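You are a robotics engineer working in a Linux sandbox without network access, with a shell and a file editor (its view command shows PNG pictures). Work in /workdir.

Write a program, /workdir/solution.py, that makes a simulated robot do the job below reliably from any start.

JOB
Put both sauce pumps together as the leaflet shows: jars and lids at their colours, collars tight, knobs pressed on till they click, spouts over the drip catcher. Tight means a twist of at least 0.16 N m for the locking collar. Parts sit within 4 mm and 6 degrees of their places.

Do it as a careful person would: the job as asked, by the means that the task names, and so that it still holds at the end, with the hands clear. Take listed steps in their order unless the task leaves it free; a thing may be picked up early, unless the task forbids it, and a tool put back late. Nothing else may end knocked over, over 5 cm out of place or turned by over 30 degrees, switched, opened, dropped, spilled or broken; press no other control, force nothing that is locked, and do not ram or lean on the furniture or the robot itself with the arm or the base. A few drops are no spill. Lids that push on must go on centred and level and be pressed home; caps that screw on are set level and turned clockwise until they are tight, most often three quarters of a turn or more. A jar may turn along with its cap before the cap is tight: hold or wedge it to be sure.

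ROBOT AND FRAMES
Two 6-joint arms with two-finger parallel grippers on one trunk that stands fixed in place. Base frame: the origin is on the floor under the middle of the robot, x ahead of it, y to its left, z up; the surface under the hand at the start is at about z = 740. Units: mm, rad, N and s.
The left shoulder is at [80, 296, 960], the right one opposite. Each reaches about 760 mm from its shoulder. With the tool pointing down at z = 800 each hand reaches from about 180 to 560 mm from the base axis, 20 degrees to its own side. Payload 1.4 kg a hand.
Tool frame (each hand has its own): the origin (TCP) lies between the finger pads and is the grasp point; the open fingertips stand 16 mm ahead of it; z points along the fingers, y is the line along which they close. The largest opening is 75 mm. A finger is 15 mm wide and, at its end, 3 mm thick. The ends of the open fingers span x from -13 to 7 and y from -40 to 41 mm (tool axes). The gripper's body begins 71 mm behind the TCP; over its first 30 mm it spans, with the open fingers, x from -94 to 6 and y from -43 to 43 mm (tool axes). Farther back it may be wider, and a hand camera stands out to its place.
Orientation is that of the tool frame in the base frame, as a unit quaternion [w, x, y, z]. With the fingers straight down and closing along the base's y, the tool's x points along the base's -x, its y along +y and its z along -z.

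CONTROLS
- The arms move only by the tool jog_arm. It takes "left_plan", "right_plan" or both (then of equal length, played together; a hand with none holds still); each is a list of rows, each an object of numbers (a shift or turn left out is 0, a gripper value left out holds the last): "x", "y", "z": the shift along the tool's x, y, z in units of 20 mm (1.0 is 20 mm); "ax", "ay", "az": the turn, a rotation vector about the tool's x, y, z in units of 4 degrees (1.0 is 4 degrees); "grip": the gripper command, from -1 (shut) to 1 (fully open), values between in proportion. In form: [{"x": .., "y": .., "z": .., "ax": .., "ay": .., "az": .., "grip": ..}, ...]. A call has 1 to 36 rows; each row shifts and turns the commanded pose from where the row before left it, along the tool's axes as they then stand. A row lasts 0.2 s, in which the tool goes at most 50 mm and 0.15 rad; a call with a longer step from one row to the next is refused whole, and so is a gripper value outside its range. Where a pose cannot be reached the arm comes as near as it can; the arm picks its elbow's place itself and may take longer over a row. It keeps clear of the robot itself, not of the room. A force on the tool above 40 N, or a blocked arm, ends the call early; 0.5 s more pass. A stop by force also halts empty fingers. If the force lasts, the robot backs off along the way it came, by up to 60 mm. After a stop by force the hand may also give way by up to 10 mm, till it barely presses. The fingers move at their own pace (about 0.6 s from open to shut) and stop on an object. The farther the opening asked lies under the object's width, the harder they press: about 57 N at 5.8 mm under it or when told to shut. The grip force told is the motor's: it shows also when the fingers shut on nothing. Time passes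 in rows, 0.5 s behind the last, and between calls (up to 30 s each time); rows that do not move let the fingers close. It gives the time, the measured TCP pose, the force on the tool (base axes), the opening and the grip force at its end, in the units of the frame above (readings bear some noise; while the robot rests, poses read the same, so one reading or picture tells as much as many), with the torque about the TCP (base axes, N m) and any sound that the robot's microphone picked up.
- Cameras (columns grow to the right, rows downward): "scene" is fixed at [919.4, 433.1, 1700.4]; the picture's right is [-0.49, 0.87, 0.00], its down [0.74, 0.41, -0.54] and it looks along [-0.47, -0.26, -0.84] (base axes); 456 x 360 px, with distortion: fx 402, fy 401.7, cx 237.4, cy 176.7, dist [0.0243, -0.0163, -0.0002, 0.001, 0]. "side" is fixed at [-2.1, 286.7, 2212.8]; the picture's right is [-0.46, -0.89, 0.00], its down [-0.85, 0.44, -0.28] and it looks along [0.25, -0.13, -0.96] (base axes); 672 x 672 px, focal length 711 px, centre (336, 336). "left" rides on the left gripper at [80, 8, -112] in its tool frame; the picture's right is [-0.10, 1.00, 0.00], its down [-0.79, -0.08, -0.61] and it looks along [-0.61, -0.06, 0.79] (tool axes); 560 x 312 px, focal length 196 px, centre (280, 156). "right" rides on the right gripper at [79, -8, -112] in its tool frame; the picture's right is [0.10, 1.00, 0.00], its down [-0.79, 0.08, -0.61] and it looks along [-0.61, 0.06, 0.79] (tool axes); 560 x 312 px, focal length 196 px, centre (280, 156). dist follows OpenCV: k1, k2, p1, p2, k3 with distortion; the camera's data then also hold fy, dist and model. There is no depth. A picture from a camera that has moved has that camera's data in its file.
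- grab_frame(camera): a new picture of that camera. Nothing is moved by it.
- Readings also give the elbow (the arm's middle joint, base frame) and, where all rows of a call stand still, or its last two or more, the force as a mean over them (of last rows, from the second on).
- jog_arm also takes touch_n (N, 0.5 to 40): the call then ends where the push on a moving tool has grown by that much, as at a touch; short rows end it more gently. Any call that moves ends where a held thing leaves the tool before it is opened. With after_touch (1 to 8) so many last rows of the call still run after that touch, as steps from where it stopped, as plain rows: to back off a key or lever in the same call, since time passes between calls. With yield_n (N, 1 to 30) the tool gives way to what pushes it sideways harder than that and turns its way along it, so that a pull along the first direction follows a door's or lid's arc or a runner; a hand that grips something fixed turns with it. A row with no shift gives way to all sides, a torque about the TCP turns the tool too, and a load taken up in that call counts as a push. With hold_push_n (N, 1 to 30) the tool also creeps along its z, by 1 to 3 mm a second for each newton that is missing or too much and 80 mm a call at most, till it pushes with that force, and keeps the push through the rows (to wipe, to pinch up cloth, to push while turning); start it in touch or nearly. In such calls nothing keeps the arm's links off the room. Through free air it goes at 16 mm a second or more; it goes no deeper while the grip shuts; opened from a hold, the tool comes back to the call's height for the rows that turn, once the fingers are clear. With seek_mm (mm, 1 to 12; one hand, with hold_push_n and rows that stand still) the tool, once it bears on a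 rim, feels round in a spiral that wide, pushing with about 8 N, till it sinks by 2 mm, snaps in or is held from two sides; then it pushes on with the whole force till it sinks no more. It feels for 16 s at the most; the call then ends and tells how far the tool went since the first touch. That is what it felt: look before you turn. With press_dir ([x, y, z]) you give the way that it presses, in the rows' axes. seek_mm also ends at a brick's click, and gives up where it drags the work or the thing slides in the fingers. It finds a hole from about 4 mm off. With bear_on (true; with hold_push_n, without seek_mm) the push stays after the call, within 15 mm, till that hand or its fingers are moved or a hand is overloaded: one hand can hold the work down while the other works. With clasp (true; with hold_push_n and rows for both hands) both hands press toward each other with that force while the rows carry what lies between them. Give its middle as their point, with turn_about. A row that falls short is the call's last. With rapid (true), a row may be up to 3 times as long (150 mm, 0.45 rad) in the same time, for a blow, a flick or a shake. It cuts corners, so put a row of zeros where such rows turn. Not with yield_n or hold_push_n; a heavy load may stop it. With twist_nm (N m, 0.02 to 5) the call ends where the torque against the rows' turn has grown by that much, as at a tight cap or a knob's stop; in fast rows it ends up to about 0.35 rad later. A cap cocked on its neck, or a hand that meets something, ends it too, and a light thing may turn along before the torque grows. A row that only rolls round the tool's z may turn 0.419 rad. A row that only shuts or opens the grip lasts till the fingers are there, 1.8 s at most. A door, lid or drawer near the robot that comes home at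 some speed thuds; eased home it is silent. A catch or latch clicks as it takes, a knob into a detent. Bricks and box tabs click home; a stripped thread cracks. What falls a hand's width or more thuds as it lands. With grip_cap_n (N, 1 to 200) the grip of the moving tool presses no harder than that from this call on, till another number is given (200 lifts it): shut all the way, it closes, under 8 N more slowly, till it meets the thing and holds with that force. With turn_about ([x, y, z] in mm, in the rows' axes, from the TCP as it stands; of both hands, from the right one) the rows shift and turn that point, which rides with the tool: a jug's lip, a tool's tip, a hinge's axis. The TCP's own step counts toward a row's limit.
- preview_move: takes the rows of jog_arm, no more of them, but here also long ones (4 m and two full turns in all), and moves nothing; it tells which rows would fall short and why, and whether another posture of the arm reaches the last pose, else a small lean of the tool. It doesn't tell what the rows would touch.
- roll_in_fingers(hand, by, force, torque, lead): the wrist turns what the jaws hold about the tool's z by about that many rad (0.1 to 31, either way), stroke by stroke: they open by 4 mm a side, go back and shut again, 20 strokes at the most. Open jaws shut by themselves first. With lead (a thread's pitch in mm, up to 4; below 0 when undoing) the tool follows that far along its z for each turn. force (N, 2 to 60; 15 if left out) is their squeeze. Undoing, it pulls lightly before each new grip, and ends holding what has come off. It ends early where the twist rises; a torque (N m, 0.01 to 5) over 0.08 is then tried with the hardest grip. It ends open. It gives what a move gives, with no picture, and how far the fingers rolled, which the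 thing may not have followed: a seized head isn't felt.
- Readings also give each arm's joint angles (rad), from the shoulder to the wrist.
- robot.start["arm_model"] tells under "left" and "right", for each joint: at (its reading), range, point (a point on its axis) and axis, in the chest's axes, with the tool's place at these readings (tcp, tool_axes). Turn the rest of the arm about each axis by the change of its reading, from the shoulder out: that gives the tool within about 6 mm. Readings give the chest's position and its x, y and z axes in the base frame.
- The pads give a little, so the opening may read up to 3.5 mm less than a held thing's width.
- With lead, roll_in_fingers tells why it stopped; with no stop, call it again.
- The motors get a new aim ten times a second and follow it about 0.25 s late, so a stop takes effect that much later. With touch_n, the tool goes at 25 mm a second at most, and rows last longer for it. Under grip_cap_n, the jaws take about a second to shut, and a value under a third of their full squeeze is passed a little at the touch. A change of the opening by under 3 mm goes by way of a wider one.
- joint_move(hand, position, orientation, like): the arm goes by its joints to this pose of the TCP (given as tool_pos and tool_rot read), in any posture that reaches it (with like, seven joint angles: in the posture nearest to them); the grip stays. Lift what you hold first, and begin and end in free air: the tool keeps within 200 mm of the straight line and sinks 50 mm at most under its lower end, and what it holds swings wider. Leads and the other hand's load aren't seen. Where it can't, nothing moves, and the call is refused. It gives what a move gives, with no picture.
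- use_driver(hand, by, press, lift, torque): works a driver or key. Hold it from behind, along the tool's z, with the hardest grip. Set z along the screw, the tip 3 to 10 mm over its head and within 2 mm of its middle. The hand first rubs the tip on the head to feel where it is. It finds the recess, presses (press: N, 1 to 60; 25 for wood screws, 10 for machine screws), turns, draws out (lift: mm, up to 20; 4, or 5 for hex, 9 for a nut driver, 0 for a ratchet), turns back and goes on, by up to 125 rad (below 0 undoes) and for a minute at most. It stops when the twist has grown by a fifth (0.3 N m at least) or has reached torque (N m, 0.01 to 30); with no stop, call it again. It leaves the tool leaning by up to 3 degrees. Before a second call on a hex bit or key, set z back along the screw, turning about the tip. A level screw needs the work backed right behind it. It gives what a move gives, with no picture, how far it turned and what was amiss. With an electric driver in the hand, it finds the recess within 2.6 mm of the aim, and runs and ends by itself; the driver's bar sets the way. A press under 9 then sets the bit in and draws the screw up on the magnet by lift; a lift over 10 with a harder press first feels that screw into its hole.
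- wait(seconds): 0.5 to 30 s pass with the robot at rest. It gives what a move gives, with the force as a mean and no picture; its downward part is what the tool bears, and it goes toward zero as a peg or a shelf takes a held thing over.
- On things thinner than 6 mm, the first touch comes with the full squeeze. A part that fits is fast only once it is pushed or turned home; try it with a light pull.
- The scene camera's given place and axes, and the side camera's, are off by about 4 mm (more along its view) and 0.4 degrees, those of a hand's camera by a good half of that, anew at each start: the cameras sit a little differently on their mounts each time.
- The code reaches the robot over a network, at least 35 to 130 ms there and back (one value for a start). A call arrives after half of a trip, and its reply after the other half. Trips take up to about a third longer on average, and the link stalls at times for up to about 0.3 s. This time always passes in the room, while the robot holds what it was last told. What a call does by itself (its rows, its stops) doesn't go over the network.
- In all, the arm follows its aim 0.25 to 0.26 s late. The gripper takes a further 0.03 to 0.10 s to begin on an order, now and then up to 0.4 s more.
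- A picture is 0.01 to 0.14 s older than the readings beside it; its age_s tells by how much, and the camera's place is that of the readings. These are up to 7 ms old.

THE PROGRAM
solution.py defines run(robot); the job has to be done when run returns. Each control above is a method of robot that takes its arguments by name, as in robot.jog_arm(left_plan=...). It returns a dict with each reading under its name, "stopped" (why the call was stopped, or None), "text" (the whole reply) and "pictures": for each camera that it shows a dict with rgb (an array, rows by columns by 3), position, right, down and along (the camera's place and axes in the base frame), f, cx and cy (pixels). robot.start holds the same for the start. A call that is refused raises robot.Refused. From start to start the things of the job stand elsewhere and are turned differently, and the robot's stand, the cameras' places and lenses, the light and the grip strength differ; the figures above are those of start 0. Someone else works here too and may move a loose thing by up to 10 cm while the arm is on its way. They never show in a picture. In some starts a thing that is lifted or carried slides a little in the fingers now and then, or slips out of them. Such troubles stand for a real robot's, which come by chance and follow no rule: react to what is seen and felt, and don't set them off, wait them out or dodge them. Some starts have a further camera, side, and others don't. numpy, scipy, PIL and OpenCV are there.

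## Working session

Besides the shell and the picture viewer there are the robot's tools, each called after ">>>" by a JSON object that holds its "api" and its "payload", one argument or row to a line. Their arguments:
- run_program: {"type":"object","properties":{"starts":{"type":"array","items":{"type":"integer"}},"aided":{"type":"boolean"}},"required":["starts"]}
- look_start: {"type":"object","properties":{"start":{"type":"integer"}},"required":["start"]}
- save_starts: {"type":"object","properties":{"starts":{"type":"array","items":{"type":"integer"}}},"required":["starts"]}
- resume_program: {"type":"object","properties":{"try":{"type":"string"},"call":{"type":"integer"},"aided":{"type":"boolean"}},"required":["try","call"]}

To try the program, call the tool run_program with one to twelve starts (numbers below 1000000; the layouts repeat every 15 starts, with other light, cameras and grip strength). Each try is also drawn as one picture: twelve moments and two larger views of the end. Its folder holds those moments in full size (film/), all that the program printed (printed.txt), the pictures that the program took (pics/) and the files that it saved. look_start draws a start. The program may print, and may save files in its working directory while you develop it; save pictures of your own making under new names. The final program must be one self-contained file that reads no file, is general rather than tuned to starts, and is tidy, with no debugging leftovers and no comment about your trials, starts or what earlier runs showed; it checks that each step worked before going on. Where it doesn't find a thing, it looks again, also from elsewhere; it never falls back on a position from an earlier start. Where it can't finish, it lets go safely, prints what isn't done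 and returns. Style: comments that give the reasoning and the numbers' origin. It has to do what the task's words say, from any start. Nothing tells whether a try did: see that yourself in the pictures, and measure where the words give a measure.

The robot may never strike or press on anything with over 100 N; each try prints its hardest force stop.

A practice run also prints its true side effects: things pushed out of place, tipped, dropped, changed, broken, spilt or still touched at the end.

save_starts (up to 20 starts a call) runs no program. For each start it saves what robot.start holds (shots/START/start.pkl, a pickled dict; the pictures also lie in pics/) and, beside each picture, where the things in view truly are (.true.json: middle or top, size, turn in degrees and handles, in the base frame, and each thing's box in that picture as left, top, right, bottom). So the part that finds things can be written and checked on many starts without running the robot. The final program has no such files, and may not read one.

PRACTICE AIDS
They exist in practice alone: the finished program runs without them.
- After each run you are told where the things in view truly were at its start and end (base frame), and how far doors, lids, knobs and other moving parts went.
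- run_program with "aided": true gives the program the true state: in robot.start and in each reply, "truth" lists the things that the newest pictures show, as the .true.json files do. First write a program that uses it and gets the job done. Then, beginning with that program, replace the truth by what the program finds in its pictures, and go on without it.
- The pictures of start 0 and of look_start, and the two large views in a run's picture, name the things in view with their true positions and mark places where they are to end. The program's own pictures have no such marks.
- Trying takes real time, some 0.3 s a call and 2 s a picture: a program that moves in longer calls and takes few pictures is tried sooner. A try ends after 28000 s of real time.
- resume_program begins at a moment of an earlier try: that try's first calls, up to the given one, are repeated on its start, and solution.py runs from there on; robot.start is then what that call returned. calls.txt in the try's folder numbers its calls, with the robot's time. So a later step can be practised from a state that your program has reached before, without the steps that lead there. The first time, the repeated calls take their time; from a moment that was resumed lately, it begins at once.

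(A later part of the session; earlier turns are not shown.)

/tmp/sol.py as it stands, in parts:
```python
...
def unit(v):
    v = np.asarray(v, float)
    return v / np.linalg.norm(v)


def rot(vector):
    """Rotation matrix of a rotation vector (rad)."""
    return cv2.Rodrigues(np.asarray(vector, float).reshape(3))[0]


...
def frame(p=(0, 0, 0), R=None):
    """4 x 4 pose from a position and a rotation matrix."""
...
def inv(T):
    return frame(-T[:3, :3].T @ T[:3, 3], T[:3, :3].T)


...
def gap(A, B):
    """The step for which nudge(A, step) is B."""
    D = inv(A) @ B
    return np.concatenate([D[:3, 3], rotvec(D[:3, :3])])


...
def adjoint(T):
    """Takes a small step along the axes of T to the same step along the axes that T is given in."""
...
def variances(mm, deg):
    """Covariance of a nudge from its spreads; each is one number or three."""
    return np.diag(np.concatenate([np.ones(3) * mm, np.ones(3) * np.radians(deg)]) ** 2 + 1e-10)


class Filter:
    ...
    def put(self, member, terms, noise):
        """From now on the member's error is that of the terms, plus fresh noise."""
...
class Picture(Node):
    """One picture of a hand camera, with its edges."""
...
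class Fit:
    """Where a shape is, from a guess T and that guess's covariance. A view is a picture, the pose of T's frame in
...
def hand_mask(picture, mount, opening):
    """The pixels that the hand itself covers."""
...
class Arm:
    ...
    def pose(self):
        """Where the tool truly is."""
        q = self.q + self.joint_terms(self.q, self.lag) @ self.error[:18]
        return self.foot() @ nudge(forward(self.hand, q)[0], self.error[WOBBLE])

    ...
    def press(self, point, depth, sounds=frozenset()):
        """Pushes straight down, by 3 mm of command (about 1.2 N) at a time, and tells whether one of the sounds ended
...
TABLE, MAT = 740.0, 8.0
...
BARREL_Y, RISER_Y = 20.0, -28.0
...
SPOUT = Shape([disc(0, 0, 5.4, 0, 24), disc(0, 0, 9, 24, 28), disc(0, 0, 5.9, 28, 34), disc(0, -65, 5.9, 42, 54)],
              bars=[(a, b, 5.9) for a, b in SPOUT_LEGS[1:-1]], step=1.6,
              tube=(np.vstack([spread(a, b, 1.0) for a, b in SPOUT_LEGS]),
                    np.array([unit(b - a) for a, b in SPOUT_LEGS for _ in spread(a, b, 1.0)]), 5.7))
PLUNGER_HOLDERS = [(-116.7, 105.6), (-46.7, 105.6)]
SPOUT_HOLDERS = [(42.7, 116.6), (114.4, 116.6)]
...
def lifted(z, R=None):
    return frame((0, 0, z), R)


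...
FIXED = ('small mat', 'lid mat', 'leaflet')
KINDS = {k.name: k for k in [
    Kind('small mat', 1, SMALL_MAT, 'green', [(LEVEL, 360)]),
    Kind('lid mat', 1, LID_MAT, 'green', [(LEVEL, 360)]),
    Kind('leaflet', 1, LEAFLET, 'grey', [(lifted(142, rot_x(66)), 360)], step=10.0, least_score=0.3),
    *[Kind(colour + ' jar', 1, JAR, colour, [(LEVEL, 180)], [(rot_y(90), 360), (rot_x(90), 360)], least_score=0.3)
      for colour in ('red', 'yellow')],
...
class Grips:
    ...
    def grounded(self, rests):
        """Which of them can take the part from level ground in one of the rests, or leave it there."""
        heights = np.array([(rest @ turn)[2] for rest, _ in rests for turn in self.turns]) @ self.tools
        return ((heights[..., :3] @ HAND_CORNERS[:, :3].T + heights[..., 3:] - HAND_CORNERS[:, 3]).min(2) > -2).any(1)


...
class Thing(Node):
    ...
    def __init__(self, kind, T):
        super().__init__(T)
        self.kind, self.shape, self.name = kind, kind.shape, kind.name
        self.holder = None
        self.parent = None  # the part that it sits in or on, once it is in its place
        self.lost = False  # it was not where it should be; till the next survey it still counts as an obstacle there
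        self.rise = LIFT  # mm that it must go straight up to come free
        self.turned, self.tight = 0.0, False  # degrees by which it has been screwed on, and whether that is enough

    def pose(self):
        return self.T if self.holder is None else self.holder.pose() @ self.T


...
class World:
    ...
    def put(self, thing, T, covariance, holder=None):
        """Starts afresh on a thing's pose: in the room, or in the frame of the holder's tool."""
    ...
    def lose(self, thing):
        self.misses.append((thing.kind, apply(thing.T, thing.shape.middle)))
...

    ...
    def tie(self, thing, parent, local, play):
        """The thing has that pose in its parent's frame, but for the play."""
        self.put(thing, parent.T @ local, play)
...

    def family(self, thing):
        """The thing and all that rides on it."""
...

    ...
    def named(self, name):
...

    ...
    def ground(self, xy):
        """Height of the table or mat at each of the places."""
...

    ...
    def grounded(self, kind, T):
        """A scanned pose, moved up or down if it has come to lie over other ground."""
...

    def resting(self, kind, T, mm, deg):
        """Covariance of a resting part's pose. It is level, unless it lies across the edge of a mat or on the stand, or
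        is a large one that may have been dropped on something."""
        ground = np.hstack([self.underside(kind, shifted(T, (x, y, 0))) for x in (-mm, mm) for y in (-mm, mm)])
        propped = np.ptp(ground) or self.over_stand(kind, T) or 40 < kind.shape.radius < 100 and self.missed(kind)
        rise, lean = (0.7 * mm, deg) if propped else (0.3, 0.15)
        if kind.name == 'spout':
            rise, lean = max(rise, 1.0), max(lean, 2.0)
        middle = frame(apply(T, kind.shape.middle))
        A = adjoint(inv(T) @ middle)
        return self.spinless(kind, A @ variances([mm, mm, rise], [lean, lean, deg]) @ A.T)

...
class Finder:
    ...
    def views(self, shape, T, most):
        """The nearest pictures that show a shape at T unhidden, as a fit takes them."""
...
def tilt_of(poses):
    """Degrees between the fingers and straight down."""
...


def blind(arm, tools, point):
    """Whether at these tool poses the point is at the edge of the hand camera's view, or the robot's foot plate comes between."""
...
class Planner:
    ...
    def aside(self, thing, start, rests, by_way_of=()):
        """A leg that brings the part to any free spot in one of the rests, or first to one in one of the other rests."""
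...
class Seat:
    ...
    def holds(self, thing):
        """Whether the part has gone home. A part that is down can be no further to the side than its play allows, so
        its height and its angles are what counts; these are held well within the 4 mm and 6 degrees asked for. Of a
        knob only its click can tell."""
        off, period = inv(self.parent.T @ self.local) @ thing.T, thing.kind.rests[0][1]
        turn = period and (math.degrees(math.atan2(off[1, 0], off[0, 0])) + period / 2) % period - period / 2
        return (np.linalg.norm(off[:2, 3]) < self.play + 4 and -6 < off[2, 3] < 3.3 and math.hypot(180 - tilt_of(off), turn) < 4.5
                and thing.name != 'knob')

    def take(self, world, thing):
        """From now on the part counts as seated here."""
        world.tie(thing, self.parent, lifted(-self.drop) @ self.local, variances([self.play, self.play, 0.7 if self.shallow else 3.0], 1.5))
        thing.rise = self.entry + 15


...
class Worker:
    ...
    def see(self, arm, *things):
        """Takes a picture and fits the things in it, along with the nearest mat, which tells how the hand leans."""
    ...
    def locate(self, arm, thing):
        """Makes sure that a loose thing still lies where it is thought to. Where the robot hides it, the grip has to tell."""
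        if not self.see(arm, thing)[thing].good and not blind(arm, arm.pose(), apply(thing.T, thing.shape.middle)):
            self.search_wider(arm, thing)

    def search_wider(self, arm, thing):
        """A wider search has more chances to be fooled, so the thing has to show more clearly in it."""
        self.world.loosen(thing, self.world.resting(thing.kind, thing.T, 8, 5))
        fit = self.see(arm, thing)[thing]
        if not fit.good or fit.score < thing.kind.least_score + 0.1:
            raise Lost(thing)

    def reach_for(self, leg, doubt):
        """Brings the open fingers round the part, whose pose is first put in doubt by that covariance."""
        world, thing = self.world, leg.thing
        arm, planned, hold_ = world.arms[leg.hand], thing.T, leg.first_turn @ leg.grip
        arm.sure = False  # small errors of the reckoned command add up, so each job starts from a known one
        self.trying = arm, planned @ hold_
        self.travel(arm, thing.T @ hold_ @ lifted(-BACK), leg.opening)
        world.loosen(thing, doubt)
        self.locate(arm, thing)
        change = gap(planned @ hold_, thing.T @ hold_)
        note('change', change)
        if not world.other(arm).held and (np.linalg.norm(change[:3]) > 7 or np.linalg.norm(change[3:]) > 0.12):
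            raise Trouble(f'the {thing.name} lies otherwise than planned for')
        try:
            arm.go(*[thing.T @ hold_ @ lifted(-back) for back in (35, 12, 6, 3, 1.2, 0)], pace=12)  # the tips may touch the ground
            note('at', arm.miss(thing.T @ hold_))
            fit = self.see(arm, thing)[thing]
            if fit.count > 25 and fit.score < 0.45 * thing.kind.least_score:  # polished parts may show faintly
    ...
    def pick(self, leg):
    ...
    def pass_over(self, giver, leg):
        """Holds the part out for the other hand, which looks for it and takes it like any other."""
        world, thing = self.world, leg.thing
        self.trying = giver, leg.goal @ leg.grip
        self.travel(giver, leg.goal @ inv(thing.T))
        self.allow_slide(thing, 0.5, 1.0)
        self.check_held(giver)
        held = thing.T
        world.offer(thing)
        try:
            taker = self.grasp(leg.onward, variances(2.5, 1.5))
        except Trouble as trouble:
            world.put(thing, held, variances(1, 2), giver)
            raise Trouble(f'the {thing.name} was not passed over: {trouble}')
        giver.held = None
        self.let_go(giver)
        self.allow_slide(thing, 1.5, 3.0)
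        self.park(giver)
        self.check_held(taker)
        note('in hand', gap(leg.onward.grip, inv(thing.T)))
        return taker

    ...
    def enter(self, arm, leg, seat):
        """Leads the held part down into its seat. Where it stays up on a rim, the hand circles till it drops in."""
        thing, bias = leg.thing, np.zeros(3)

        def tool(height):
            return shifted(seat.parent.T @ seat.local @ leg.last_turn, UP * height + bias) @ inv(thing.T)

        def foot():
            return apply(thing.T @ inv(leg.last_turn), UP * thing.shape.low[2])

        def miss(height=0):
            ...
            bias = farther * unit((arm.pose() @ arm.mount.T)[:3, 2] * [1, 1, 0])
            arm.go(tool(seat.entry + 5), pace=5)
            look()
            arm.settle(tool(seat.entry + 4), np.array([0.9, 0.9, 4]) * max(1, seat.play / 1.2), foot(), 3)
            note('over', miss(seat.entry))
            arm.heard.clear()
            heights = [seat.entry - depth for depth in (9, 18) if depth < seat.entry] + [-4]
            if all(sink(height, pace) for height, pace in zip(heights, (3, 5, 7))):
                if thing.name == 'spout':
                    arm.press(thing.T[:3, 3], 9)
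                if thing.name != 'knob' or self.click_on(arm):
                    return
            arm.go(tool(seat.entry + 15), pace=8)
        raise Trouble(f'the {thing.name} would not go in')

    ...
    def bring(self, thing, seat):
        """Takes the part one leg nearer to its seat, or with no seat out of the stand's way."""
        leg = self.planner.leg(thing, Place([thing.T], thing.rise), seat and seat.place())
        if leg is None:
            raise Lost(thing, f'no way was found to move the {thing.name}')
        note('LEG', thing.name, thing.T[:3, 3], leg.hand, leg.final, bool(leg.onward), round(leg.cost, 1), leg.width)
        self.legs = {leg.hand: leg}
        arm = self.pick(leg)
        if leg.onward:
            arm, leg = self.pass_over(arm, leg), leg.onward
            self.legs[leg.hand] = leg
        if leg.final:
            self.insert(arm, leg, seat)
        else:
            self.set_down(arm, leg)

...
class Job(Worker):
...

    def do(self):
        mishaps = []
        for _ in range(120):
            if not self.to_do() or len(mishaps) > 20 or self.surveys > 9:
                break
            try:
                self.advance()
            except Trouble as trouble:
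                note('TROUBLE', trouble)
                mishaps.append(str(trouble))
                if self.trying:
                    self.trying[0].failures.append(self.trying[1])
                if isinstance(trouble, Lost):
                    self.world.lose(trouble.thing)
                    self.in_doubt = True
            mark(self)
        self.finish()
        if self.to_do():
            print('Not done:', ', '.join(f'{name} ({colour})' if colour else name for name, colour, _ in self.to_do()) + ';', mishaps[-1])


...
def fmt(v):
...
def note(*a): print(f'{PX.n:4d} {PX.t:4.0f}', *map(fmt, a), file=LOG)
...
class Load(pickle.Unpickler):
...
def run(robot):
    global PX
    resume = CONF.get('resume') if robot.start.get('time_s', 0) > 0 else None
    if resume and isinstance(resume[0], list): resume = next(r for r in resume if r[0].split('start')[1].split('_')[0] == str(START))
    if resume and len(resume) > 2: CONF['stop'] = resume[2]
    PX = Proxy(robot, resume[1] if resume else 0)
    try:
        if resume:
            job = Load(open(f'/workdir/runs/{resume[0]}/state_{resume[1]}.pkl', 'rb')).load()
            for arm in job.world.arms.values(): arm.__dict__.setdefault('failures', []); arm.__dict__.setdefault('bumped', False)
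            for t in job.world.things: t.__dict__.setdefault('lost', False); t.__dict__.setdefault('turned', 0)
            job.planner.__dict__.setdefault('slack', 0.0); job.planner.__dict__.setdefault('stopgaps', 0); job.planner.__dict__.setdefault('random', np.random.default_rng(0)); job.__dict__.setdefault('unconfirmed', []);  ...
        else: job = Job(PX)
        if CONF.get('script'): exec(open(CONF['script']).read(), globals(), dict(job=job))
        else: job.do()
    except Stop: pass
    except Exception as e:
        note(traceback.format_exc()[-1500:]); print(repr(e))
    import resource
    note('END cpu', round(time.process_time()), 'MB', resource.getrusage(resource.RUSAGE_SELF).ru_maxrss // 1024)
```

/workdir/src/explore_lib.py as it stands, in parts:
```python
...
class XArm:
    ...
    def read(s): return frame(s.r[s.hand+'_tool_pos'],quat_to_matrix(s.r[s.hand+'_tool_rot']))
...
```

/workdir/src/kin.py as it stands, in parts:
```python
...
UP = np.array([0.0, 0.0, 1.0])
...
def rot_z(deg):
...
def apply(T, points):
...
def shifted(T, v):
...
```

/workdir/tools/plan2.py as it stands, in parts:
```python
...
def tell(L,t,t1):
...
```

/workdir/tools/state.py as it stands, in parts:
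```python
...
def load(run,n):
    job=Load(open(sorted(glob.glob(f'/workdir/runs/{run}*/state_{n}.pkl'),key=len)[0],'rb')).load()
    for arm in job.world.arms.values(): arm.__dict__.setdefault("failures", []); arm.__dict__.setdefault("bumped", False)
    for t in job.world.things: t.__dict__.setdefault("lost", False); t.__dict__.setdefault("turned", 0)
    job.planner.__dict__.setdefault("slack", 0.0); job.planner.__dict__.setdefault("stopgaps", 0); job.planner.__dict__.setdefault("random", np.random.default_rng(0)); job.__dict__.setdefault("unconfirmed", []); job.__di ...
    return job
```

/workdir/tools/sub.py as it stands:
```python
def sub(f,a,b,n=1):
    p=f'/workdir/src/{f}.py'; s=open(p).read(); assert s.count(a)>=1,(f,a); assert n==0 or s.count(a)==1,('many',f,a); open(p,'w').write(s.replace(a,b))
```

View /workdir/view/a.png

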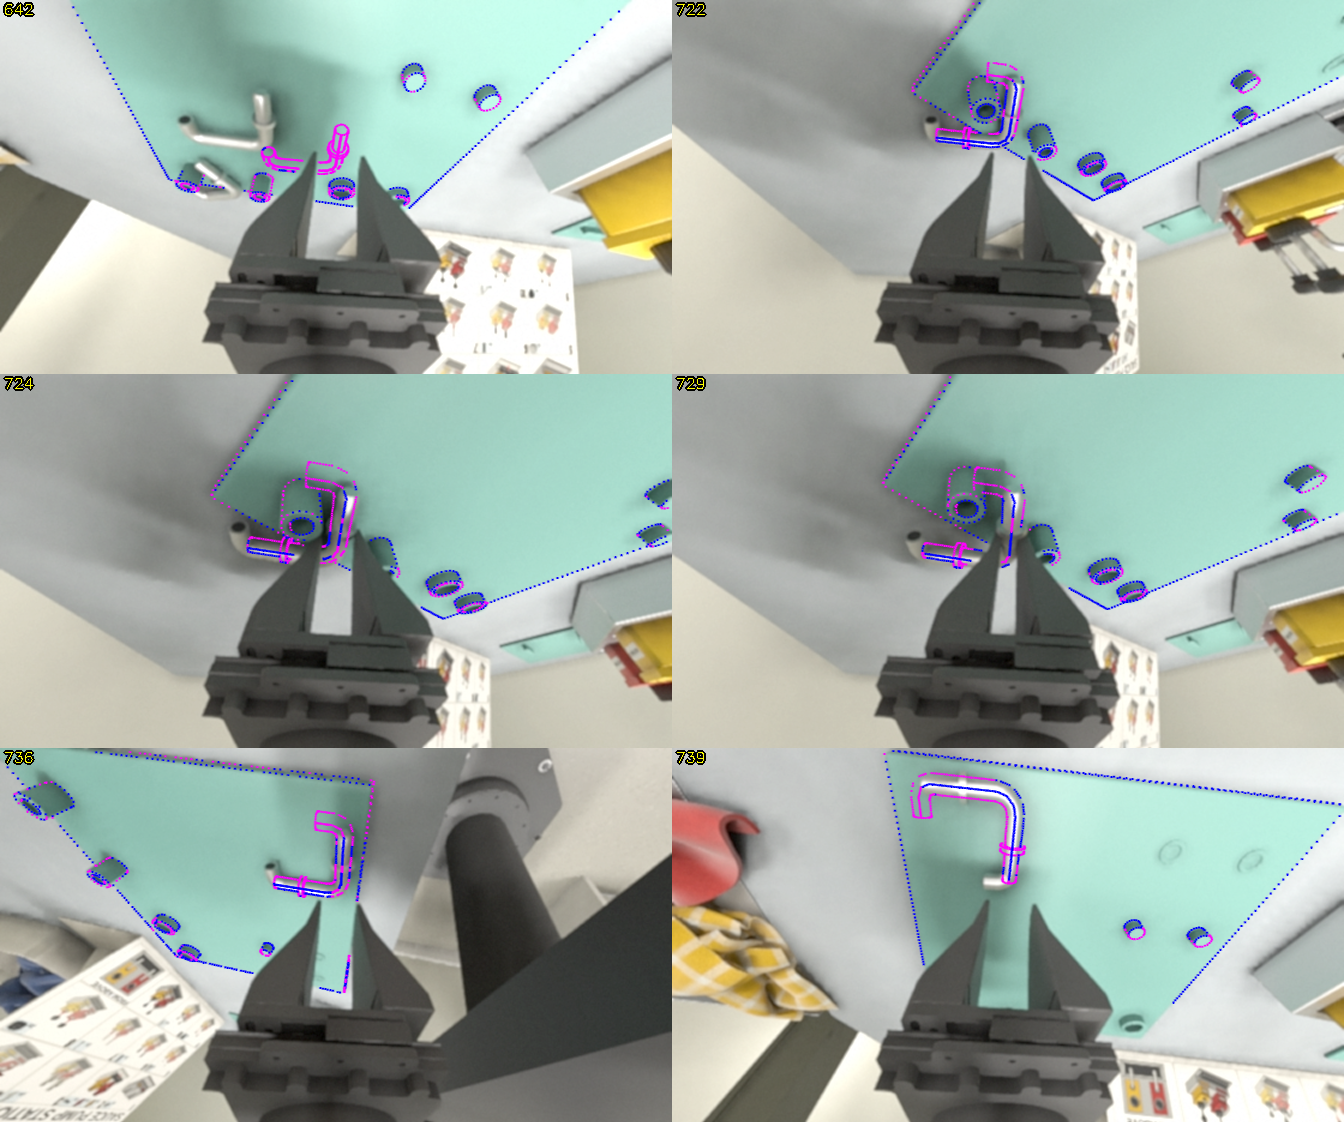

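```bash
cd /workdir/tools; cat looks.py | head -30; cat > twin.py <<'EOF'
from state import *
import pickle
SW = frame((0,0,62), rot(unit([0,-1,-1])*math.pi)) @ frame((0,0,-62))
def pic(d):
    p=Picture(dict(rgb=d['rgb'],f=196.,cx=280,cy=156,position=[0,0,0],right=[1,0,0],down=[0,1,0],along=[0,0,1])); p.T=d['T']
    p.covered=hand_mask(p,d['mount'],d['width']); return p
for run in sys.argv[1:]:
  for rd in sorted(glob.glob(f'/workdir/runs/{run}*')):
    out=[]
    for f in sorted(glob.glob(rd+'/looks/*.pkl'),key=lambda s:int(s.split('/')[-1][:-4])):
        d=pickle.load(open(f,'rb'))
        for name,T,held,fitted in d['things']:
            if name=='spout' and fitted and not held and (d['T']@T)[2,3]<790:
                p=pic(d); others=[(KINDS[n].shape,U) for n,U,_,_ in d['things'] if U is not T and n=='small mat']
                v=[(p,np.eye(4),others)]; A=adjoint(inv(frame(SPOUT.middle)))
                a=Fit(v,SPOUT,T,variances(1,2)); b=Fit(v,SPOUT,T@SW,variances(3,6)); c=Fit(v,SPOUT,T,variances(3,6))
                out.append(f"{f.split('/')[-1][:-4]}:{a.score:.2f}/{c.score:.2f}/{b.score:.2f}"+('*' if b.score>max(a.score,c.score)-0.02 else ''))
    print(rd.split('/')[-1],' '.join(out),flush=True)
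EOF
grep -n '"f"\|cx' ../start0/pics/000_left.json | head; (python3 twin.py 040 > /tmp/tw1.txt 2>&1 &) ; python3 twin.py 039 > /tmp/tw2.txt 2>&1; sleep 3; cat /tmp/tw1.txt /tmp/tw2.txt
```

```text
"""looks.py run "[calls]" cols scale [x0,y0,x1,y1] [raw]"""
import sys,glob,pickle,cv2,numpy as np
sys.path.insert(0,'/workdir/tools')
from sheet import sheet
run=sorted(glob.glob(f'/workdir/runs/{sys.argv[1]}*'))[0]; s=float(sys.argv[4]); box=eval(sys.argv[5]) if len(sys.argv)>5 else (0,0,560,312); ims=[]; lab=[]
for n in eval(sys.argv[2]):
    try: D=pickle.load(open(f'{run}/looks/{n}.pkl','rb'))
    except FileNotFoundError: continue
    if 'rgb' not in D:
        G=[int(l.split()[0]) for l in open(f'{run}/calls.txt') if 'grab' in l]; D['rgb']=cv2.imread(sorted(glob.glob(f'{run}/pics/*.png'))[4+G.index(n)])[...,::-1]
    im=D['rgb'][box[1]:box[3],box[0]:box[2]]; im=(255*(im/255.)**.75).astype(np.uint8)
    im=cv2.resize(np.ascontiguousarray(im),None,fx=s,fy=s,interpolation=cv2.INTER_CUBIC)
    try:
        if len(sys.argv)<7:
          for uv,fo in pickle.load(open(f'{run}/looks/{n}.pkl','rb'))['uv']:
            for (u,v),w in zip(uv.astype(float),fo): cv2.circle(im,(int((u-box[0]+.5)*s*4-2),int((v-box[1]+.5)*s*4-2)),2 if s<3 else 3,(0,0,255) if w>.3 else (255,0,255),-1,cv2.LINE_AA,2)
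    except FileNotFoundError: pass
    ims.append(im); lab.append(n)
sheet(ims,int(sys.argv[3]),'/workdir/view/a.png',1,lab)
1:{"position": [240.0, 241.1, 1086.3], "right": [0.0981, 0.9952, 0.0058], "down": [0.7837, -0.0808, 0.6158], "along": [0.6134, -0.0559, -0.7879], "f": 195.9, "cx": 280.0, "cy": 156.0, "age_s": 0.015}
040_start57 681:0.49/0.49/0.45 683:0.60/0.61/0.47 724:0.53/0.54/0.42 726:0.55/0.55/0.42 740:0.54/0.54/0.41 743:0.48/0.50/0.52* 745:0.56/0.56/0.45
040_start59 630:0.58/0.60/0.47 632:0.40/0.43/0.35 671:0.66/0.66/0.47 673:0.63/0.63/0.45
040_start61 
040_start63 642:0.05/0.17/0.11 643:0.05/0.16/0.11 685:0.44/0.45/0.36 687:0.40/0.41/0.28 722:0.48/0.51/0.57* 724:0.33/0.36/0.48* 736:0.37/0.40/0.56* 739:0.38/0.38/0.49* 741:0.42/0.43/0.57* 749:0.43/0.49/0.52* 751:0.43/0.57/0.68* 780:0.40/0.50/0.50* 783:0.46/0.46/0.58* 785:0.46/0.44/0.59*
040_start64 655:0.51/0.49/0.29 657:0.54/0.55/0.25 670:0.24/0.32/0.16 671:0.25/0.32/0.16 713:0.49/0.51/0.48 715:0.51/0.53/0.45 754:0.44/0.47/0.52* 756:0.52/0.52/0.24
040_start66 529:0.48/0.48/0.35 531:0.55/0.54/0.37 572:0.46/0.51/0.40 574:0.40/0.40/0.44*
040_start67 720:0.46/0.52/0.41 722:0.52/0.53/0.40
040_start68 568:0.61/0.61/0.53 570:0.62/0.62/0.60 611:0.39/0.41/0.37 613:0.39/0.40/0.31
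040_start69 629:0.57/0.58/0.46 631:0.61/0.62/0.58 669:0.57/0.56/0.39 671:0.54/0.54/0.33 681:0.55/0.56/0.41 684:0.60/0.61/0.46 686:0.72/0.72/0.57
040_start73 628:0.61/0.64/0.51 630:0.68/0.69/0.55 640:0.62/0.65/0.50 644:0.59/0.60/0.56 646:0.60/0.60/0.53
039_start45 667:0.53/0.56/0.56* 669:0.62/0.62/0.51 709:0.68/0.68/0.54 711:0.70/0.71/0.60
039_start47 673:0.54/0.59/0.46 675:0.55/0.56/0.42 685:0.58/0.57/0.49 688:0.57/0.57/0.47 690:0.64/0.65/0.51 728:0.42/0.45/0.28 730:0.44/0.44/0.24 740:0.52/0.54/0.39 743:0.56/0.54/0.45 745:0.59/0.59/0.43
039_start48 735:0.52/0.52/0.47 737:0.46/0.52/0.53* 777:0.66/0.66/0.53 779:0.61/0.65/0.49 793:0.55/0.55/0.38 796:0.56/0.56/0.42 798:0.63/0.63/0.61
039_start50 629:0.58/0.60/0.56 631:0.55/0.57/0.57* 671:0.50/0.50/0.39 673:0.54/0.55/0.43
039_start51 
039_start55 686:0.51/0.52/0.43 688:0.56/0.56/0.59* 729:0.53/0.54/0.43 731:0.53/0.56/0.43 746:0.50/0.53/0.39 749:0.50/0.55/0.48 751:0.51/0.51/0.40
039_start56 604:0.55/0.55/0.47 606:0.59/0.59/0.48 642:0.55/0.56/0.40 644:0.54/0.54/0.42
039_start58 621:0.62/0.62/0.51 623:0.65/0.65/0.52 636:0.62/0.63/0.48 640:0.62/0.57/0.45 642:0.62/0.62/0.53 718:0.56/0.58/0.45 720:0.61/0.61/0.50
```

```bash
cd /workdir/tools; cat > yaw.py <<'EOF'
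from state import *
import pickle
def pic(d):
    p=Picture(dict(rgb=d['rgb'],f=196.,cx=280,cy=156,position=[0,0,0],right=[1,0,0],down=[0,1,0],along=[0,0,1])); p.T=d['T']
    p.covered=hand_mask(p,d['mount'],d['width']); return p
for run in sys.argv[1:]:
  for rd in sorted(glob.glob(f'/workdir/runs/{run}*')):
    L=open(rd+'/log.txt').read().split('\n'); k=next((i for i,l in enumerate(L) if 'LEG spout' in l),None)
    if k is None: continue
    for i,l in enumerate(L):
        if i>k and ' SITS ' in l:
            n=int(l.split()[0]); d=pickle.load(open(f'{rd}/looks/{n}.pkl','rb'))
            T=next(T for name,T,h,f in d['things'] if name=='spout' and f); B=next(T for name,T,h,f in d['things'] if name=='body' and f)
            p=pic(d); others=[(KINDS[m].shape,U) for m,U,_,_ in d['things'] if U is not T and m not in FIXED]
            S=B@frame((0,RISER_Y,68.3)); o=[]
            for cov in (variances([.7,.7,2],[1.5,1.5,5]),variances([.4,.4,1],[.7,.7,5])):
                a=Fit([(p,np.eye(4),others)],SPOUT,S,cov); g=gap(S,a.T); o.append(f'{a.score:.2f} {fmt(g)} sd {np.degrees(np.sqrt(np.linalg.inv(a.information+a.prior)[5,5])):.1f}')
            pr=[x.split('press')[1].split(']')[0] for x in L[i-8:i] if ' press ' in x]
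            print(rd[-7:],n,'was',l.split(']')[1],'|',' | '.join(o),'| press',pr[-1:] ,flush=True)
EOF
(python3 yaw.py 040 038 > /tmp/tw1.txt 2>&1 &) ; python3 yaw.py 039 > /tmp/tw2.txt 2>&1; sleep 6; cat /tmp/tw1.txt /tmp/tw2.txt; cat ../runs/040_start59/printed.txt | tail -5; tail -60 ../runs/040_start59/calls.txt | head -20 | cut -c1-200
```

```text
start57 720 was [ 0.3 -0.2  0.9 | 0.68 [-0.  -0.2 -2.2][ 0.3 -0.1  0.9] sd 0.3 | 0.67 [-0.  -0.2 -1.3][0.5 0.1 1. ] sd 0.3 | press [' [ 0.3  0.5 -0.4']
start57 779 was [ 1.9 -1.8  1.7 | 0.59 [ 0.  -0.3 -1.4][ 0.2 -0.7  1.9] sd 0.3 | 0.58 [-0.1 -0.2 -1.2][ 0.4 -0.5  1.8] sd 0.3 | press [' [ 0.6 -2.2 -0.1']
start59 667 was [0.8 1.2 4.2 | 0.66 [ 0.3 -0.2 -1.3][1.  1.1 4.6] sd 0.3 | 0.66 [ 0.3 -0.3 -1. ][1.  0.7 4.7] sd 0.3 | press [' [ 2.  -5.9 -0.4']
start59 709 was [ 1.1 -0.4 -0.5 | 0.50 [ 0.2 -0.3 -1.4][ 1.2 -0.3 -0.6] sd 0.3 | 0.48 [-0.  -0.2 -1.1][ 0.7  0.  -0.6] sd 0.3 | press [' [ 1.3  0.6 -0.6']
start63 718 was [ 2.1 -0.  -0.6 | 0.63 [ 0.4 -0.   2.1][ 2.   0.2 -0.6] sd 0.3 | 0.62 [ 0.4 -0.1  1.2][ 1.2  0.4 -0.6] sd 0.3 | press [' [ 0.1 -2.3 -0.9']
start64 750 was [ 2.1  0.1 -1.3 | 0.57 [-0.2 -0.   0.6][ 2.1  0.1 -1.4] sd 0.3 | 0.57 [-0.2 -0.2  0.1][ 1.4 -0.  -1.4] sd 0.3 | press [' [ 5.3  1.4 -0.6']
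start66 568 was [2.1 0.7 1.3 | 0.70 [0.1 0.2 1.8][2.  0.6 1.4] sd 0.3 | 0.66 [0.  0.1 0.8][0.8 0.3 1.8] sd 0.3 | press [' [ 1.1  0.3 -0.8']
start66 605 was [ 1.1 -0.2  0.1 | 0.66 [-0.1 -0.3 -1.5][ 1.2 -0.2  0. ] sd 0.3 | 0.66 [-0.  -0.3 -1.2][ 1.2 -0.1 -0.1] sd 0.3 | press [' [ 1.4  1.1 -1.2']
start68 607 was [ 0.7 -0.5  1.  | 0.67 [-0.1 -0.4 -1.6][ 0.8 -0.6  1.1] sd 0.3 | 0.66 [-0.1 -0.4 -1.5][ 0.8 -0.4  0.9] sd 0.3 | press [' [ 1.4 -0.  -0.8']
start68 650 was [ 2.3  0.4 -0.9 | 0.67 [0.6 0.  1.8][ 2.2  0.6 -1. ] sd 0.3 | 0.61 [ 0.4 -0.2  0.8][ 1.3  0.7 -0.6] sd 0.3 | press [' [ 0.8 -1.1 -0.7']
start69 665 was [ 0.9 -0.1 -0.2 | 0.65 [ 0.2 -0.2 -1.1][ 1.  -0.1 -0.2] sd 0.3 | 0.67 [ 0.1 -0.3 -1.1][ 0.9  0.  -0.2] sd 0.3 | press [' [ 0.3 -2.6 -0.5']
start73 684 was [ 0.5  1.1 -1.3 | 0.65 [-0.1 -0.3 -2.2][ 0.5  1.1 -1.5] sd 0.3 | 0.65 [ 0.1 -0.3 -1.5][ 0.7  0.6 -1.3] sd 0.3 | press [' [ 1.6  0.8 -0.9']
start31 799 was [1.6 1.1 0.9 | 0.59 [-0.1  0.2  1.6][1.4 1.1 0.9] sd 0.3 | 0.59 [0.  0.1 0.6][0.7 0.6 1. ] sd 0.3 | press [' [ 0.5  0.5 -0.2']
start31 838 was [ 1.3 -0.2 -0.4 | 0.53 [ 0.5 -0.   1.6][ 1.3  0.2 -0.6] sd 0.4 | 0.51 [ 0.1 -0.   0.7][0.6 0.1 0.3] sd 0.4 | press [' [-0.8 -2.2 -0.8']
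start34 843 was [1.1 0.2 0.3 | 0.52 [-0.3 -0.2 -1.5][ 0.7  0.3 -0.3] sd 0.4 | 0.52 [-0.  -0.2 -1.1][ 0.8  0.3 -0.4] sd 0.4 | press [' [ 1.1 -0.9 -0.6']
start34 882 was [-0.3 -0.9 -0.9 | 0.54 [-0.4  0.  -1.3][ 1.3 -0.4 -0.3] sd 0.3 | 0.53 [-0.2 -0.2 -1.1][ 1.1 -0.4 -0.4] sd 0.3 | press [' [ 3.4 -1.1 -0.5']
start37 707 was [ 0.6 -0.3  1.  | 0.62 [ 0.2 -0.2 -1.2][ 0.6 -0.3  1.1] sd 0.3 | 0.61 [ 0.  -0.2 -1.1][ 0.6 -0.1  1.1] sd 0.3 | press [' [ 1.4 -3.7 -0.6']
start37 749 was [ 0.8  1.7 -0.1 | 0.60 [ 0.5 -0.3 -0.5][1.  1.5 0. ] sd 0.3 | 0.59 [ 0.3 -0.3  0.4][1.  1.  0.4] sd 0.3 | press [' [-0.5 -2.3 -1. ']
start38 642 was [ 0.9 -0.   0.9 | 0.59 [-0.1  0.1  1.5][1.8 0.5 0.7] sd 0.3 | 0.60 [-0.1 -0.2 -0.1][ 0.9 -0.   0.8] sd 0.3 | press [' [ 1.7  0.8 -0.7']
start38 685 was [ 1.1  0.6 -0.2 | 0.51 [ 0.4 -0.5 -1.4][ 1.3  0.6 -0.2] sd 0.4 | 0.50 [ 0.2 -0.4 -0.8][1.3 0.3 0.1] sd 0.4 | press [' [-0.3 -3.6 -1.1']
start39 623 was [ 0.5  0.7 -0.3 | 0.66 [ 0.2 -0.3 -1.3][ 0.5  0.7 -0.3] sd 0.3 | 0.66 [ 0.2 -0.3 -1. ][ 0.6  0.6 -0.2] sd 0.3 | press [' [ 1.6 -2.4 -0.6']
start39 681 was [0.9 0.8 0.  | 0.63 [ 0.3 -0.4 -1.4][0.9 0.8 0. ] sd 0.3 | 0.62 [ 0.2 -0.4 -1.1][1.  0.6 0.1] sd 0.3 | press [' [ 1.3 -3.3 -0.1']
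start45 705 was [ 2.3  0.  -0.6 | 0.63 [ 0.4 -0.3 -0.4][ 1.3  1.1 -0.6] sd 0.3 | 0.63 [ 0.3 -0.4 -0.7][ 0.9  1.  -0.3] sd 0.3 | press [' [ 1.2 -2.1 -0.5']
start45 748 was [ 1.   2.2 -2.4 | 0.64 [0.6 0.1 1.4][ 2.2  1.3 -2.4] sd 0.3 | 0.61 [ 0.6 -0.3  0.4][ 1.3  1.4 -2.3] sd 0.3 | press [' [ 0.8 -3.4 -0.4']
start47 724 was [ 1.5 -0.4  0.2 | 0.56 [ 0.  -0.2 -0.6][0.4 0.9 0.3] sd 0.3 | 0.56 [ 0.2 -0.2 -0.4][0.4 0.6 0.4] sd 0.3 | press [' [ 0.6 -2.7 -0.4']
start47 778 was [ 1.1  1.  -0.1 | 0.53 [ 0.  -0.2 -0.9][ 1.1  0.9 -0.1] sd 0.3 | 0.51 [ 0.2 -0.2 -0.5][1.1 0.5 0. ] sd 0.3 | press [' [ 1.5 -3.5 -0.7']
start48 773 was [ 0.2  1.2 -0.7 | 0.67 [ 0.6 -0.4 -1.1][ 0.4  1.3 -0.7] sd 0.3 | 0.65 [ 0.2 -0.2 -0.1][ 0.6  0.8 -0.3] sd 0.3 | press [' [ 0.2 -1.8 -0.7']
start48 835 was [1.  0.5 0.3 | 0.60 [ 0.2 -0.1 -1.2][1.1 0.4 0.3] sd 0.3 | 0.60 [ 0.1 -0.2 -0.9][1.  0.3 0.4] sd 0.3 | press [' [ 0.1 -4.9 -0.9']
start50 667 was [ 2.  -0.5 -0.1 | 0.71 [0.4 0.3 1.9][ 1.9 -0.3 -0.2] sd 0.3 | 0.67 [ 0.1 -0.   0.4][ 0.9  0.3 -0.2] sd 0.3 | press [' [-0.1 -1.5 -0.8']
start50 712 was [ 1.7 -0.8  0.1 | 0.60 [-0.  -0.4 -1.5][ 1.7 -0.7  0.1] sd 0.3 | 0.59 [-0.2 -0.3 -1.4][ 1.2 -0.2 -0.2] sd 0.3 | press [' [ 1.1  0.3 -0.1']
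start55 725 was [ 1.9 -2.1  1.1 | 0.67 [0.4 0.2 1.4][ 1.8 -2.   1.2] sd 0.3 | 0.61 [-0.1 -0.1 -1. ][ 0.6 -0.6  1.1] sd 0.3 | press [' [ 0.7 -3.  -0.4']
start55 785 was [0.8 0.7 0.6 | 0.57 [ 0.2 -0.3 -1.5][0.9 0.6 0.6] sd 0.3 | 0.56 [ 0.1 -0.3 -1.2][0.9 0.3 0.8] sd 0.3 | press [' [-0.1 -4.9 -0.6']
start56 638 was [-0.   0.1  0.  | 0.55 [-0.3 -0.3 -1.9][ 0.1  0.1 -0. ] sd 0.4 | 0.54 [-0.1 -0.2 -1.2][ 0.4  0.1 -0. ] sd 0.3 | press [' [ 0.4  1.5 -0.4']
start56 677 was [1.3 0.2 0.6 | 0.62 [-0.4 -0.1 -0.6][1.3 0.2 0.6] sd 0.3 | 0.62 [-0.1 -0.2 -0.6][1.1 0.  0.5] sd 0.3 | press [' [ 0.8  0.7 -0.3']
start58 676 was [1.2 1.4 0.6 | 0.56 [ 0.7 -0.1 -0.8][0.6 1.8 0.3] sd 0.3 | 0.53 [ 0.4 -0.2  0.1][0.7 1.1 1.1] sd 0.3 | press [' [ 1.2  0.6 -0.3']
start58 756 was [1.3 0.7 1.1 | 0.66 [ 0.4 -0.4 -2.1][1.4 0.7 1.2] sd 0.4 | 0.64 [ 0.3 -0.4 -0.8][1.5 0.1 1.4] sd 0.3 | press [' [ 4.  -3.5 -1.1']
651 1166.8 s grab_frame
652 1173.2 s jog_arm
653 1173.3 s grab_frame
654 1175.1 s jog_arm
655 1175.2 s grab_frame
656 1176.7 s jog_arm
657 1177.9 s jog_arm
658 1179.7 s jog_arm
659 1180.9 s jog_arm
660 1182.1 s jog_arm
661 1183.1 s jog_arm
662 1184.1 s jog_arm
663 1185.1 s jog_arm
664 1186.1 s jog_arm
665 1187.5 s jog_arm
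666 1189.2 s jog_arm
667 1189.3 s grab_frame
668 1192.1 s jog_arm
669 1192.9 s joint_move
670 1195.8 s jog_arm
```

```bash
cd /workdir/tools; cat > yaws.py <<'EOF'
from state import *
for run in sys.argv[1:]:
  for rd in sorted(glob.glob(f'/workdir/runs/{run}*')):
    n=max(int(f.split('_')[-1][:-4]) for f in glob.glob(rd+'/state_*.pkl'))
    job=Load(open(f'{rd}/state_{n}.pkl','rb')).load()
    y=lambda t: round(math.degrees(math.atan2(t.T[1,0],t.T[0,0])),1)
    st=job.world.named('stand')[0]
    print(rd[-7:],'stand',y(st),' | '.join(' '.join(f'{t.name} {y(t)}' for t in job.world.family(j) if not t.kind.round) for j in job.world.things if j.parent is st and 'jar' in j.name))
EOF
python3 yaws.py 040 2>&1 | tail -12; python3 looks.py 040_start59 "[653,655,667,709]" 2 1.4 2>&1 | tail -1; cd ..; python3 tools/looks.py 040_start59 "[653,655,667,709]" 2 1.4; ls runs/040_start59/film | tail -5
```

```text
start57 stand -101.0 red jar -101.0 body -101.5 red lid -101.5 spout -100.6 | yellow jar -101.1 body -101.0 yellow lid -102.6 spout -99.3
start59 stand -83.8 red jar -84.8 body -83.6 red lid -84.6 spout -79.4 | yellow jar -84.5 body -84.8 yellow lid -84.9 spout -85.3
start61 stand -86.4 red jar -87.9 body -88.1 red lid -87.6 | yellow jar -87.6 body -87.7 yellow lid -89.1
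start63 stand -96.4 red jar -97.5 body -98.2 red lid -98.1 spout -98.8 | yellow jar -96.3 body -96.4 yellow lid -96.9
start64 stand -170.1 red jar -169.7 body -171.0 red lid -171.5 spout -172.3 | yellow jar -171.1 body -171.9 yellow lid -172.2
start66 stand -89.0 red jar -88.2 body -89.0 red lid -89.1 spout -87.7 | yellow jar -89.3 body -89.4 yellow lid -89.9 spout -89.2
start67 stand -92.2 red jar -91.9 body -93.2 red lid -93.4 | yellow jar -92.0 body -92.0 yellow lid -91.6
start68 stand -84.8 red jar -85.9 body -85.8 red lid -85.8 spout -84.8 | yellow jar -85.8 body -86.5 yellow lid -86.4 spout -87.4
start69 stand -89.9 red jar -90.9 body -91.1 red lid -90.9 spout -91.3 | yellow jar -90.9 body -91.4 yellow lid -91.2
start73 stand -18.1 red jar -20.6 body -20.0 red lid -19.8 spout -21.1 | yellow jar -18.9 body -19.0 yellow lid -19.5
07_578s.png
08_798s.png
09_937s.png
10_1096s.png
11_1254s.png
```

View /workdir/view/a.png

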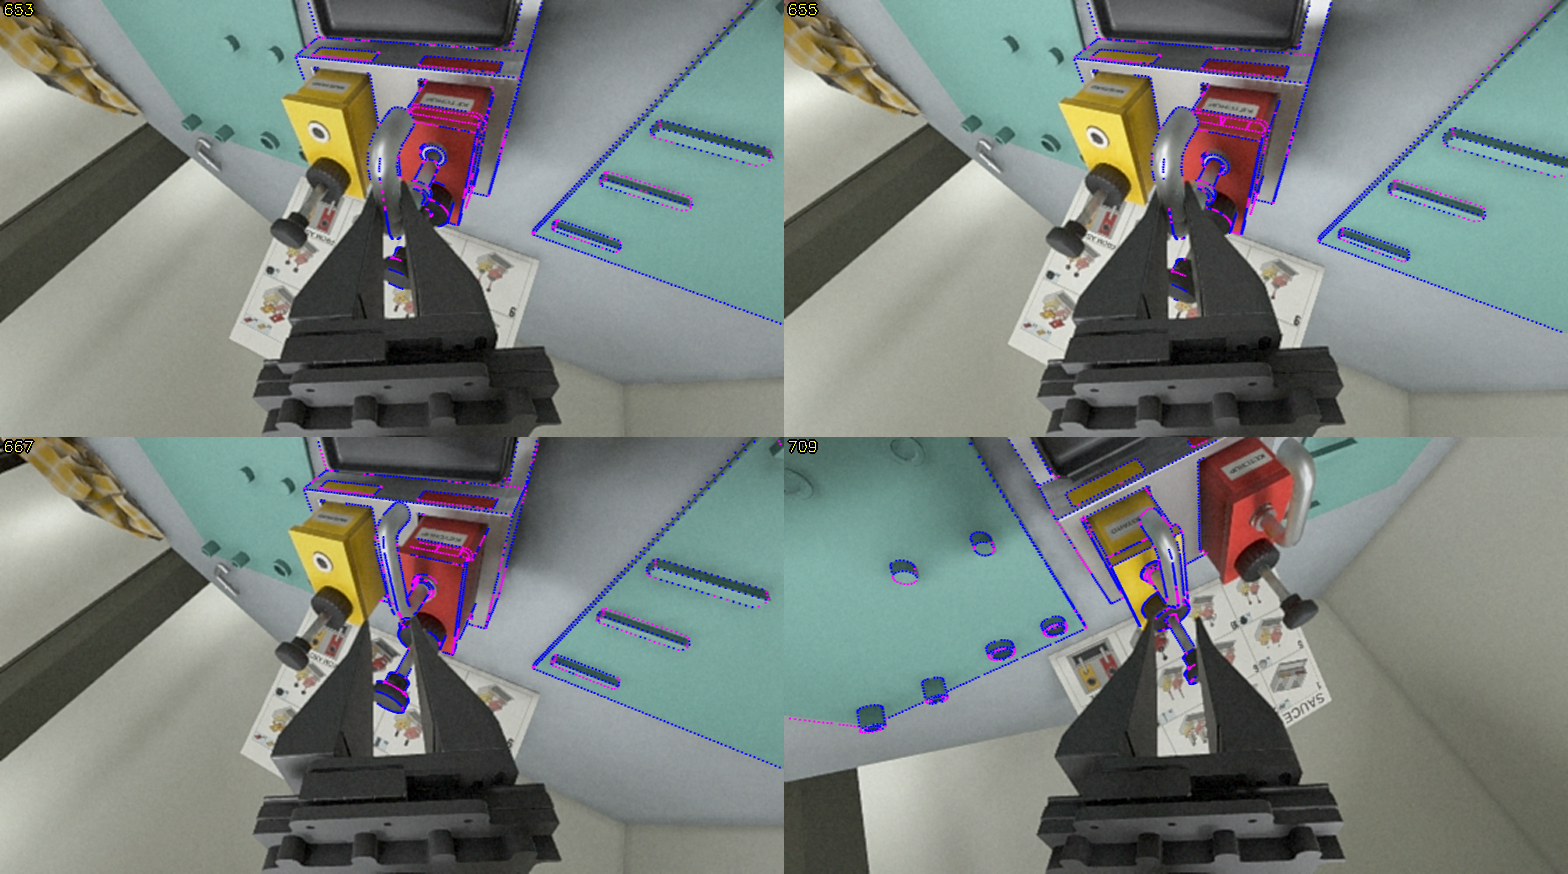

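```bash
cd /workdir/tools; python3 - <<'EOF'
from sub import sub
sub('parts', """PLUNGER_HOLDERS = """, """END_FOR_END = frame((0, -62, 62), rot(unit([0, 1, 1]) * math.pi))  # it lays each of a spout's legs where the other was
PLUNGER_HOLDERS = """)
sub('world', """        self.turned, self.tight = 0.0, False  # degrees by which it has been screwed on, and whether that is enough
""", """        self.turned, self.tight = 0.0, False  # degrees by which it has been screwed on, and whether that is enough
        self.lead = 0.0  # how much better it has fitted the pictures than if it lay end for end
""")
sub('world', """    def resting(self, kind, T, mm, deg):""", """    def laid_flat(self, kind, T):
        \"\"\"The nearest pose in which the part rests on level ground.\"\"\"
        rest = max((rest for rest, _ in kind.rests), key=lambda rest: rest[2, :3] @ T[2, :3])
        turn, middle = T[:3, :3] @ rest[:3, :3].T, apply(T, kind.shape.middle)
        rest = frame(R=rot_z(math.degrees(math.atan2(turn[1, 0] - turn[0, 1], turn[0, 0] + turn[1, 1])))) @ rest
        return self.grounded(kind, shifted(rest, (middle - apply(rest, kind.shape.middle)) * [1, 1, 0] + UP * TABLE))

    def resting(self, kind, T, mm, deg):""")
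sub('skills', """        if not self.see(arm, thing)[thing].good and not blind(arm, arm.pose(), apply(thing.T, thing.shape.middle)):
            self.search_wider(arm, thing)
""", """        fit = self.see(arm, thing)[thing]
        if thing.name == 'spout' and fit.count and self.turn_about(thing, fit):
            fit = self.see(arm, thing)[thing]
        if not fit.good and not blind(arm, arm.pose(), apply(thing.T, thing.shape.middle)):
            self.search_wider(arm, thing)

    def turn_about(self, spout, fit):
        \"\"\"The legs of a lying spout are nearly alike, so each close look has a vote on which is the inlet. The right
        way round scores about 0.1 more. Tells whether the vote has gone the other way.\"\"\"
        world = self.world
        if spout.T[2, 3] > TABLE + 40 or tilt_of(spout.T) > 135:
            return False
        rival = Fit(fit.views, spout.shape, fit.T @ END_FOR_END, variances(3, 6))
        spout.lead += fit.score - rival.score
        note('lead', spout.lead, rival.score)
        if spout.lead > -0.07 or rival.score < spout.kind.least_score + 0.1:
            return False
        T, spout.lead = world.laid_flat(spout.kind, fit.views[0][0].T @ rival.T), 0.0
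        world.put(spout, T, world.resting(spout.kind, T, 3, 4))
        return True
""")
sub('skills', """                if thing.name == 'spout':
                    arm.press(thing.T[:3, 3], 9)
""", """                if thing.name == 'spout':  # its tube rolls between the pads, so it is the grip's middle that is steered
                    arm.press(apply(leg.grip @ thing.T, (0, -26, 62)) * 0, 6)
""".replace("apply(leg.grip @ thing.T, (0, -26, 62)) * 0", "np.zeros(3)"))
sub('skills', """        self.legs = {leg.hand: leg}
        arm = self.pick(leg)
        if leg.onward:
            arm, leg = self.pass_over(arm, leg), leg.onward
            self.legs[leg.hand] = leg
""", """        self.legs = {share.hand: share for share in (leg, leg.onward) if share}
        arm = self.pick(leg)
        if leg.onward:
            arm, leg = self.pass_over(arm, leg), leg.onward
""")
sub('seats', """                and thing.name != 'knob')""", """                and thing.name != 'knob' and (thing.name != 'spout' or abs(turn) < 2.8))""")
sub('seats', """        its height and its angles are what counts; these are held well within the 4 mm and 6 degrees asked for. Of a
        knob only its click can tell.\"\"\"""", """        its height and its angles are what counts; these are held well within the 4 mm and 6 degrees asked for. A spout
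        can swivel, and 2.8 degrees take its nozzle 3 mm aside. Of a knob only its click can tell.\"\"\"""")
sub('seats', """        world.tie(thing, self.parent, lifted(-self.drop) @ self.local, variances([self.play, self.play, 0.7 if self.shallow else 3.0], 1.5))""",
"""        play = variances([self.play, self.play, 0.7 if self.shallow else 3.0], [1.5, 1.5, 4.0 if thing.name == 'spout' else 1.5])
        world.tie(thing, self.parent, lifted(-self.drop) @ self.local, play)""")
sub('job', """            except Trouble as trouble:
                print('While clearing the hands:', trouble)""", """            except Exception as trouble:
                print('While clearing the hands:', trouble)""")
sub('job', """    def do(self):
        mishaps = []""", """    def do(self):
        \"\"\"A fault that no step foresaw counts as a mishap too, so that the hands are cleared in any case.\"\"\"
        mishaps = []""")
sub('job', """            except Trouble as trouble:
                note('TROUBLE', trouble)
""", """            except Exception as trouble:
                note('TROUBLE', trouble, '' if isinstance(trouble, Trouble) else traceback.format_exc()[-1500:])
""")
sub('job', """                    self.world.lose(trouble.thing)
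                    self.in_doubt = True
""", """                    self.world.lose(trouble.thing)
                self.in_doubt |= type(trouble) is not Trouble
""")
sub('job', "+ ';', mishaps[-1])", "+ ';', *mishaps[-1:])")
sub('dev', "t.__dict__.setdefault('turned', 0)", "t.__dict__.setdefault('turned', 0); t.__dict__.setdefault('lead', 0)")
EOF
sed -i 's/t.__dict__.setdefault("turned", 0)/t.__dict__.setdefault("turned", 0); t.__dict__.setdefault("lead", 0)/' state.py
cat > t3.py <<'EOF'
from state import *
SW = frame((0,0,62), rot(unit([0,-1,-1])*math.pi)) @ frame((0,0,-62))
print(SW.round(2)); print(END_FOR_END.round(2))
EOF
python3 t3.py; grep -h END ../runs/039*/log.txt ../runs/040*/log.txt | tr '\n' ';'; grep -n "def unit" -A3 ../src/kin.py
```

```text
[[ -1.   0.  -0.   0.]
 [ -0.   0.   1. -62.]
 [  0.   1.   0.  62.]
 [  0.   0.   0.   1.]]
[[ -1.  -0.   0.   0.]
 [  0.   0.   1. -62.]
 [ -0.   1.   0.  62.]
 [  0.   0.   0.   1.]]
 749 1293 END cpu 113 MB 389; 779 1289 END cpu 147 MB 515; 836 1397 END cpu 127 MB 645; 713 1255 END cpu 101 MB 395; 610 1149 END cpu 589 MB 400; 786 1341 END cpu 116 MB 594; 678 1184 END cpu 81 MB 384; 757 1295 END cpu 153 MB 587; 780 1288 END cpu 120 MB 569; 710 1254 END cpu 142 MB 394; 692 1162 END cpu 91 MB 390; 804 1303 END cpu 146 MB 1021; 778 1295 END cpu 128 MB 543; 606 1059 END cpu 92 MB 394; 732 1224 END cpu 130 MB 531; 651 1121 END cpu 101 MB 390; 721 1288 END cpu 134 MB 631; 724 1254 END cpu 201 MB 832;9:def unit(v):
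10-    v = np.asarray(v, float)
11-    return v / np.linalg.norm(v)
12-
```

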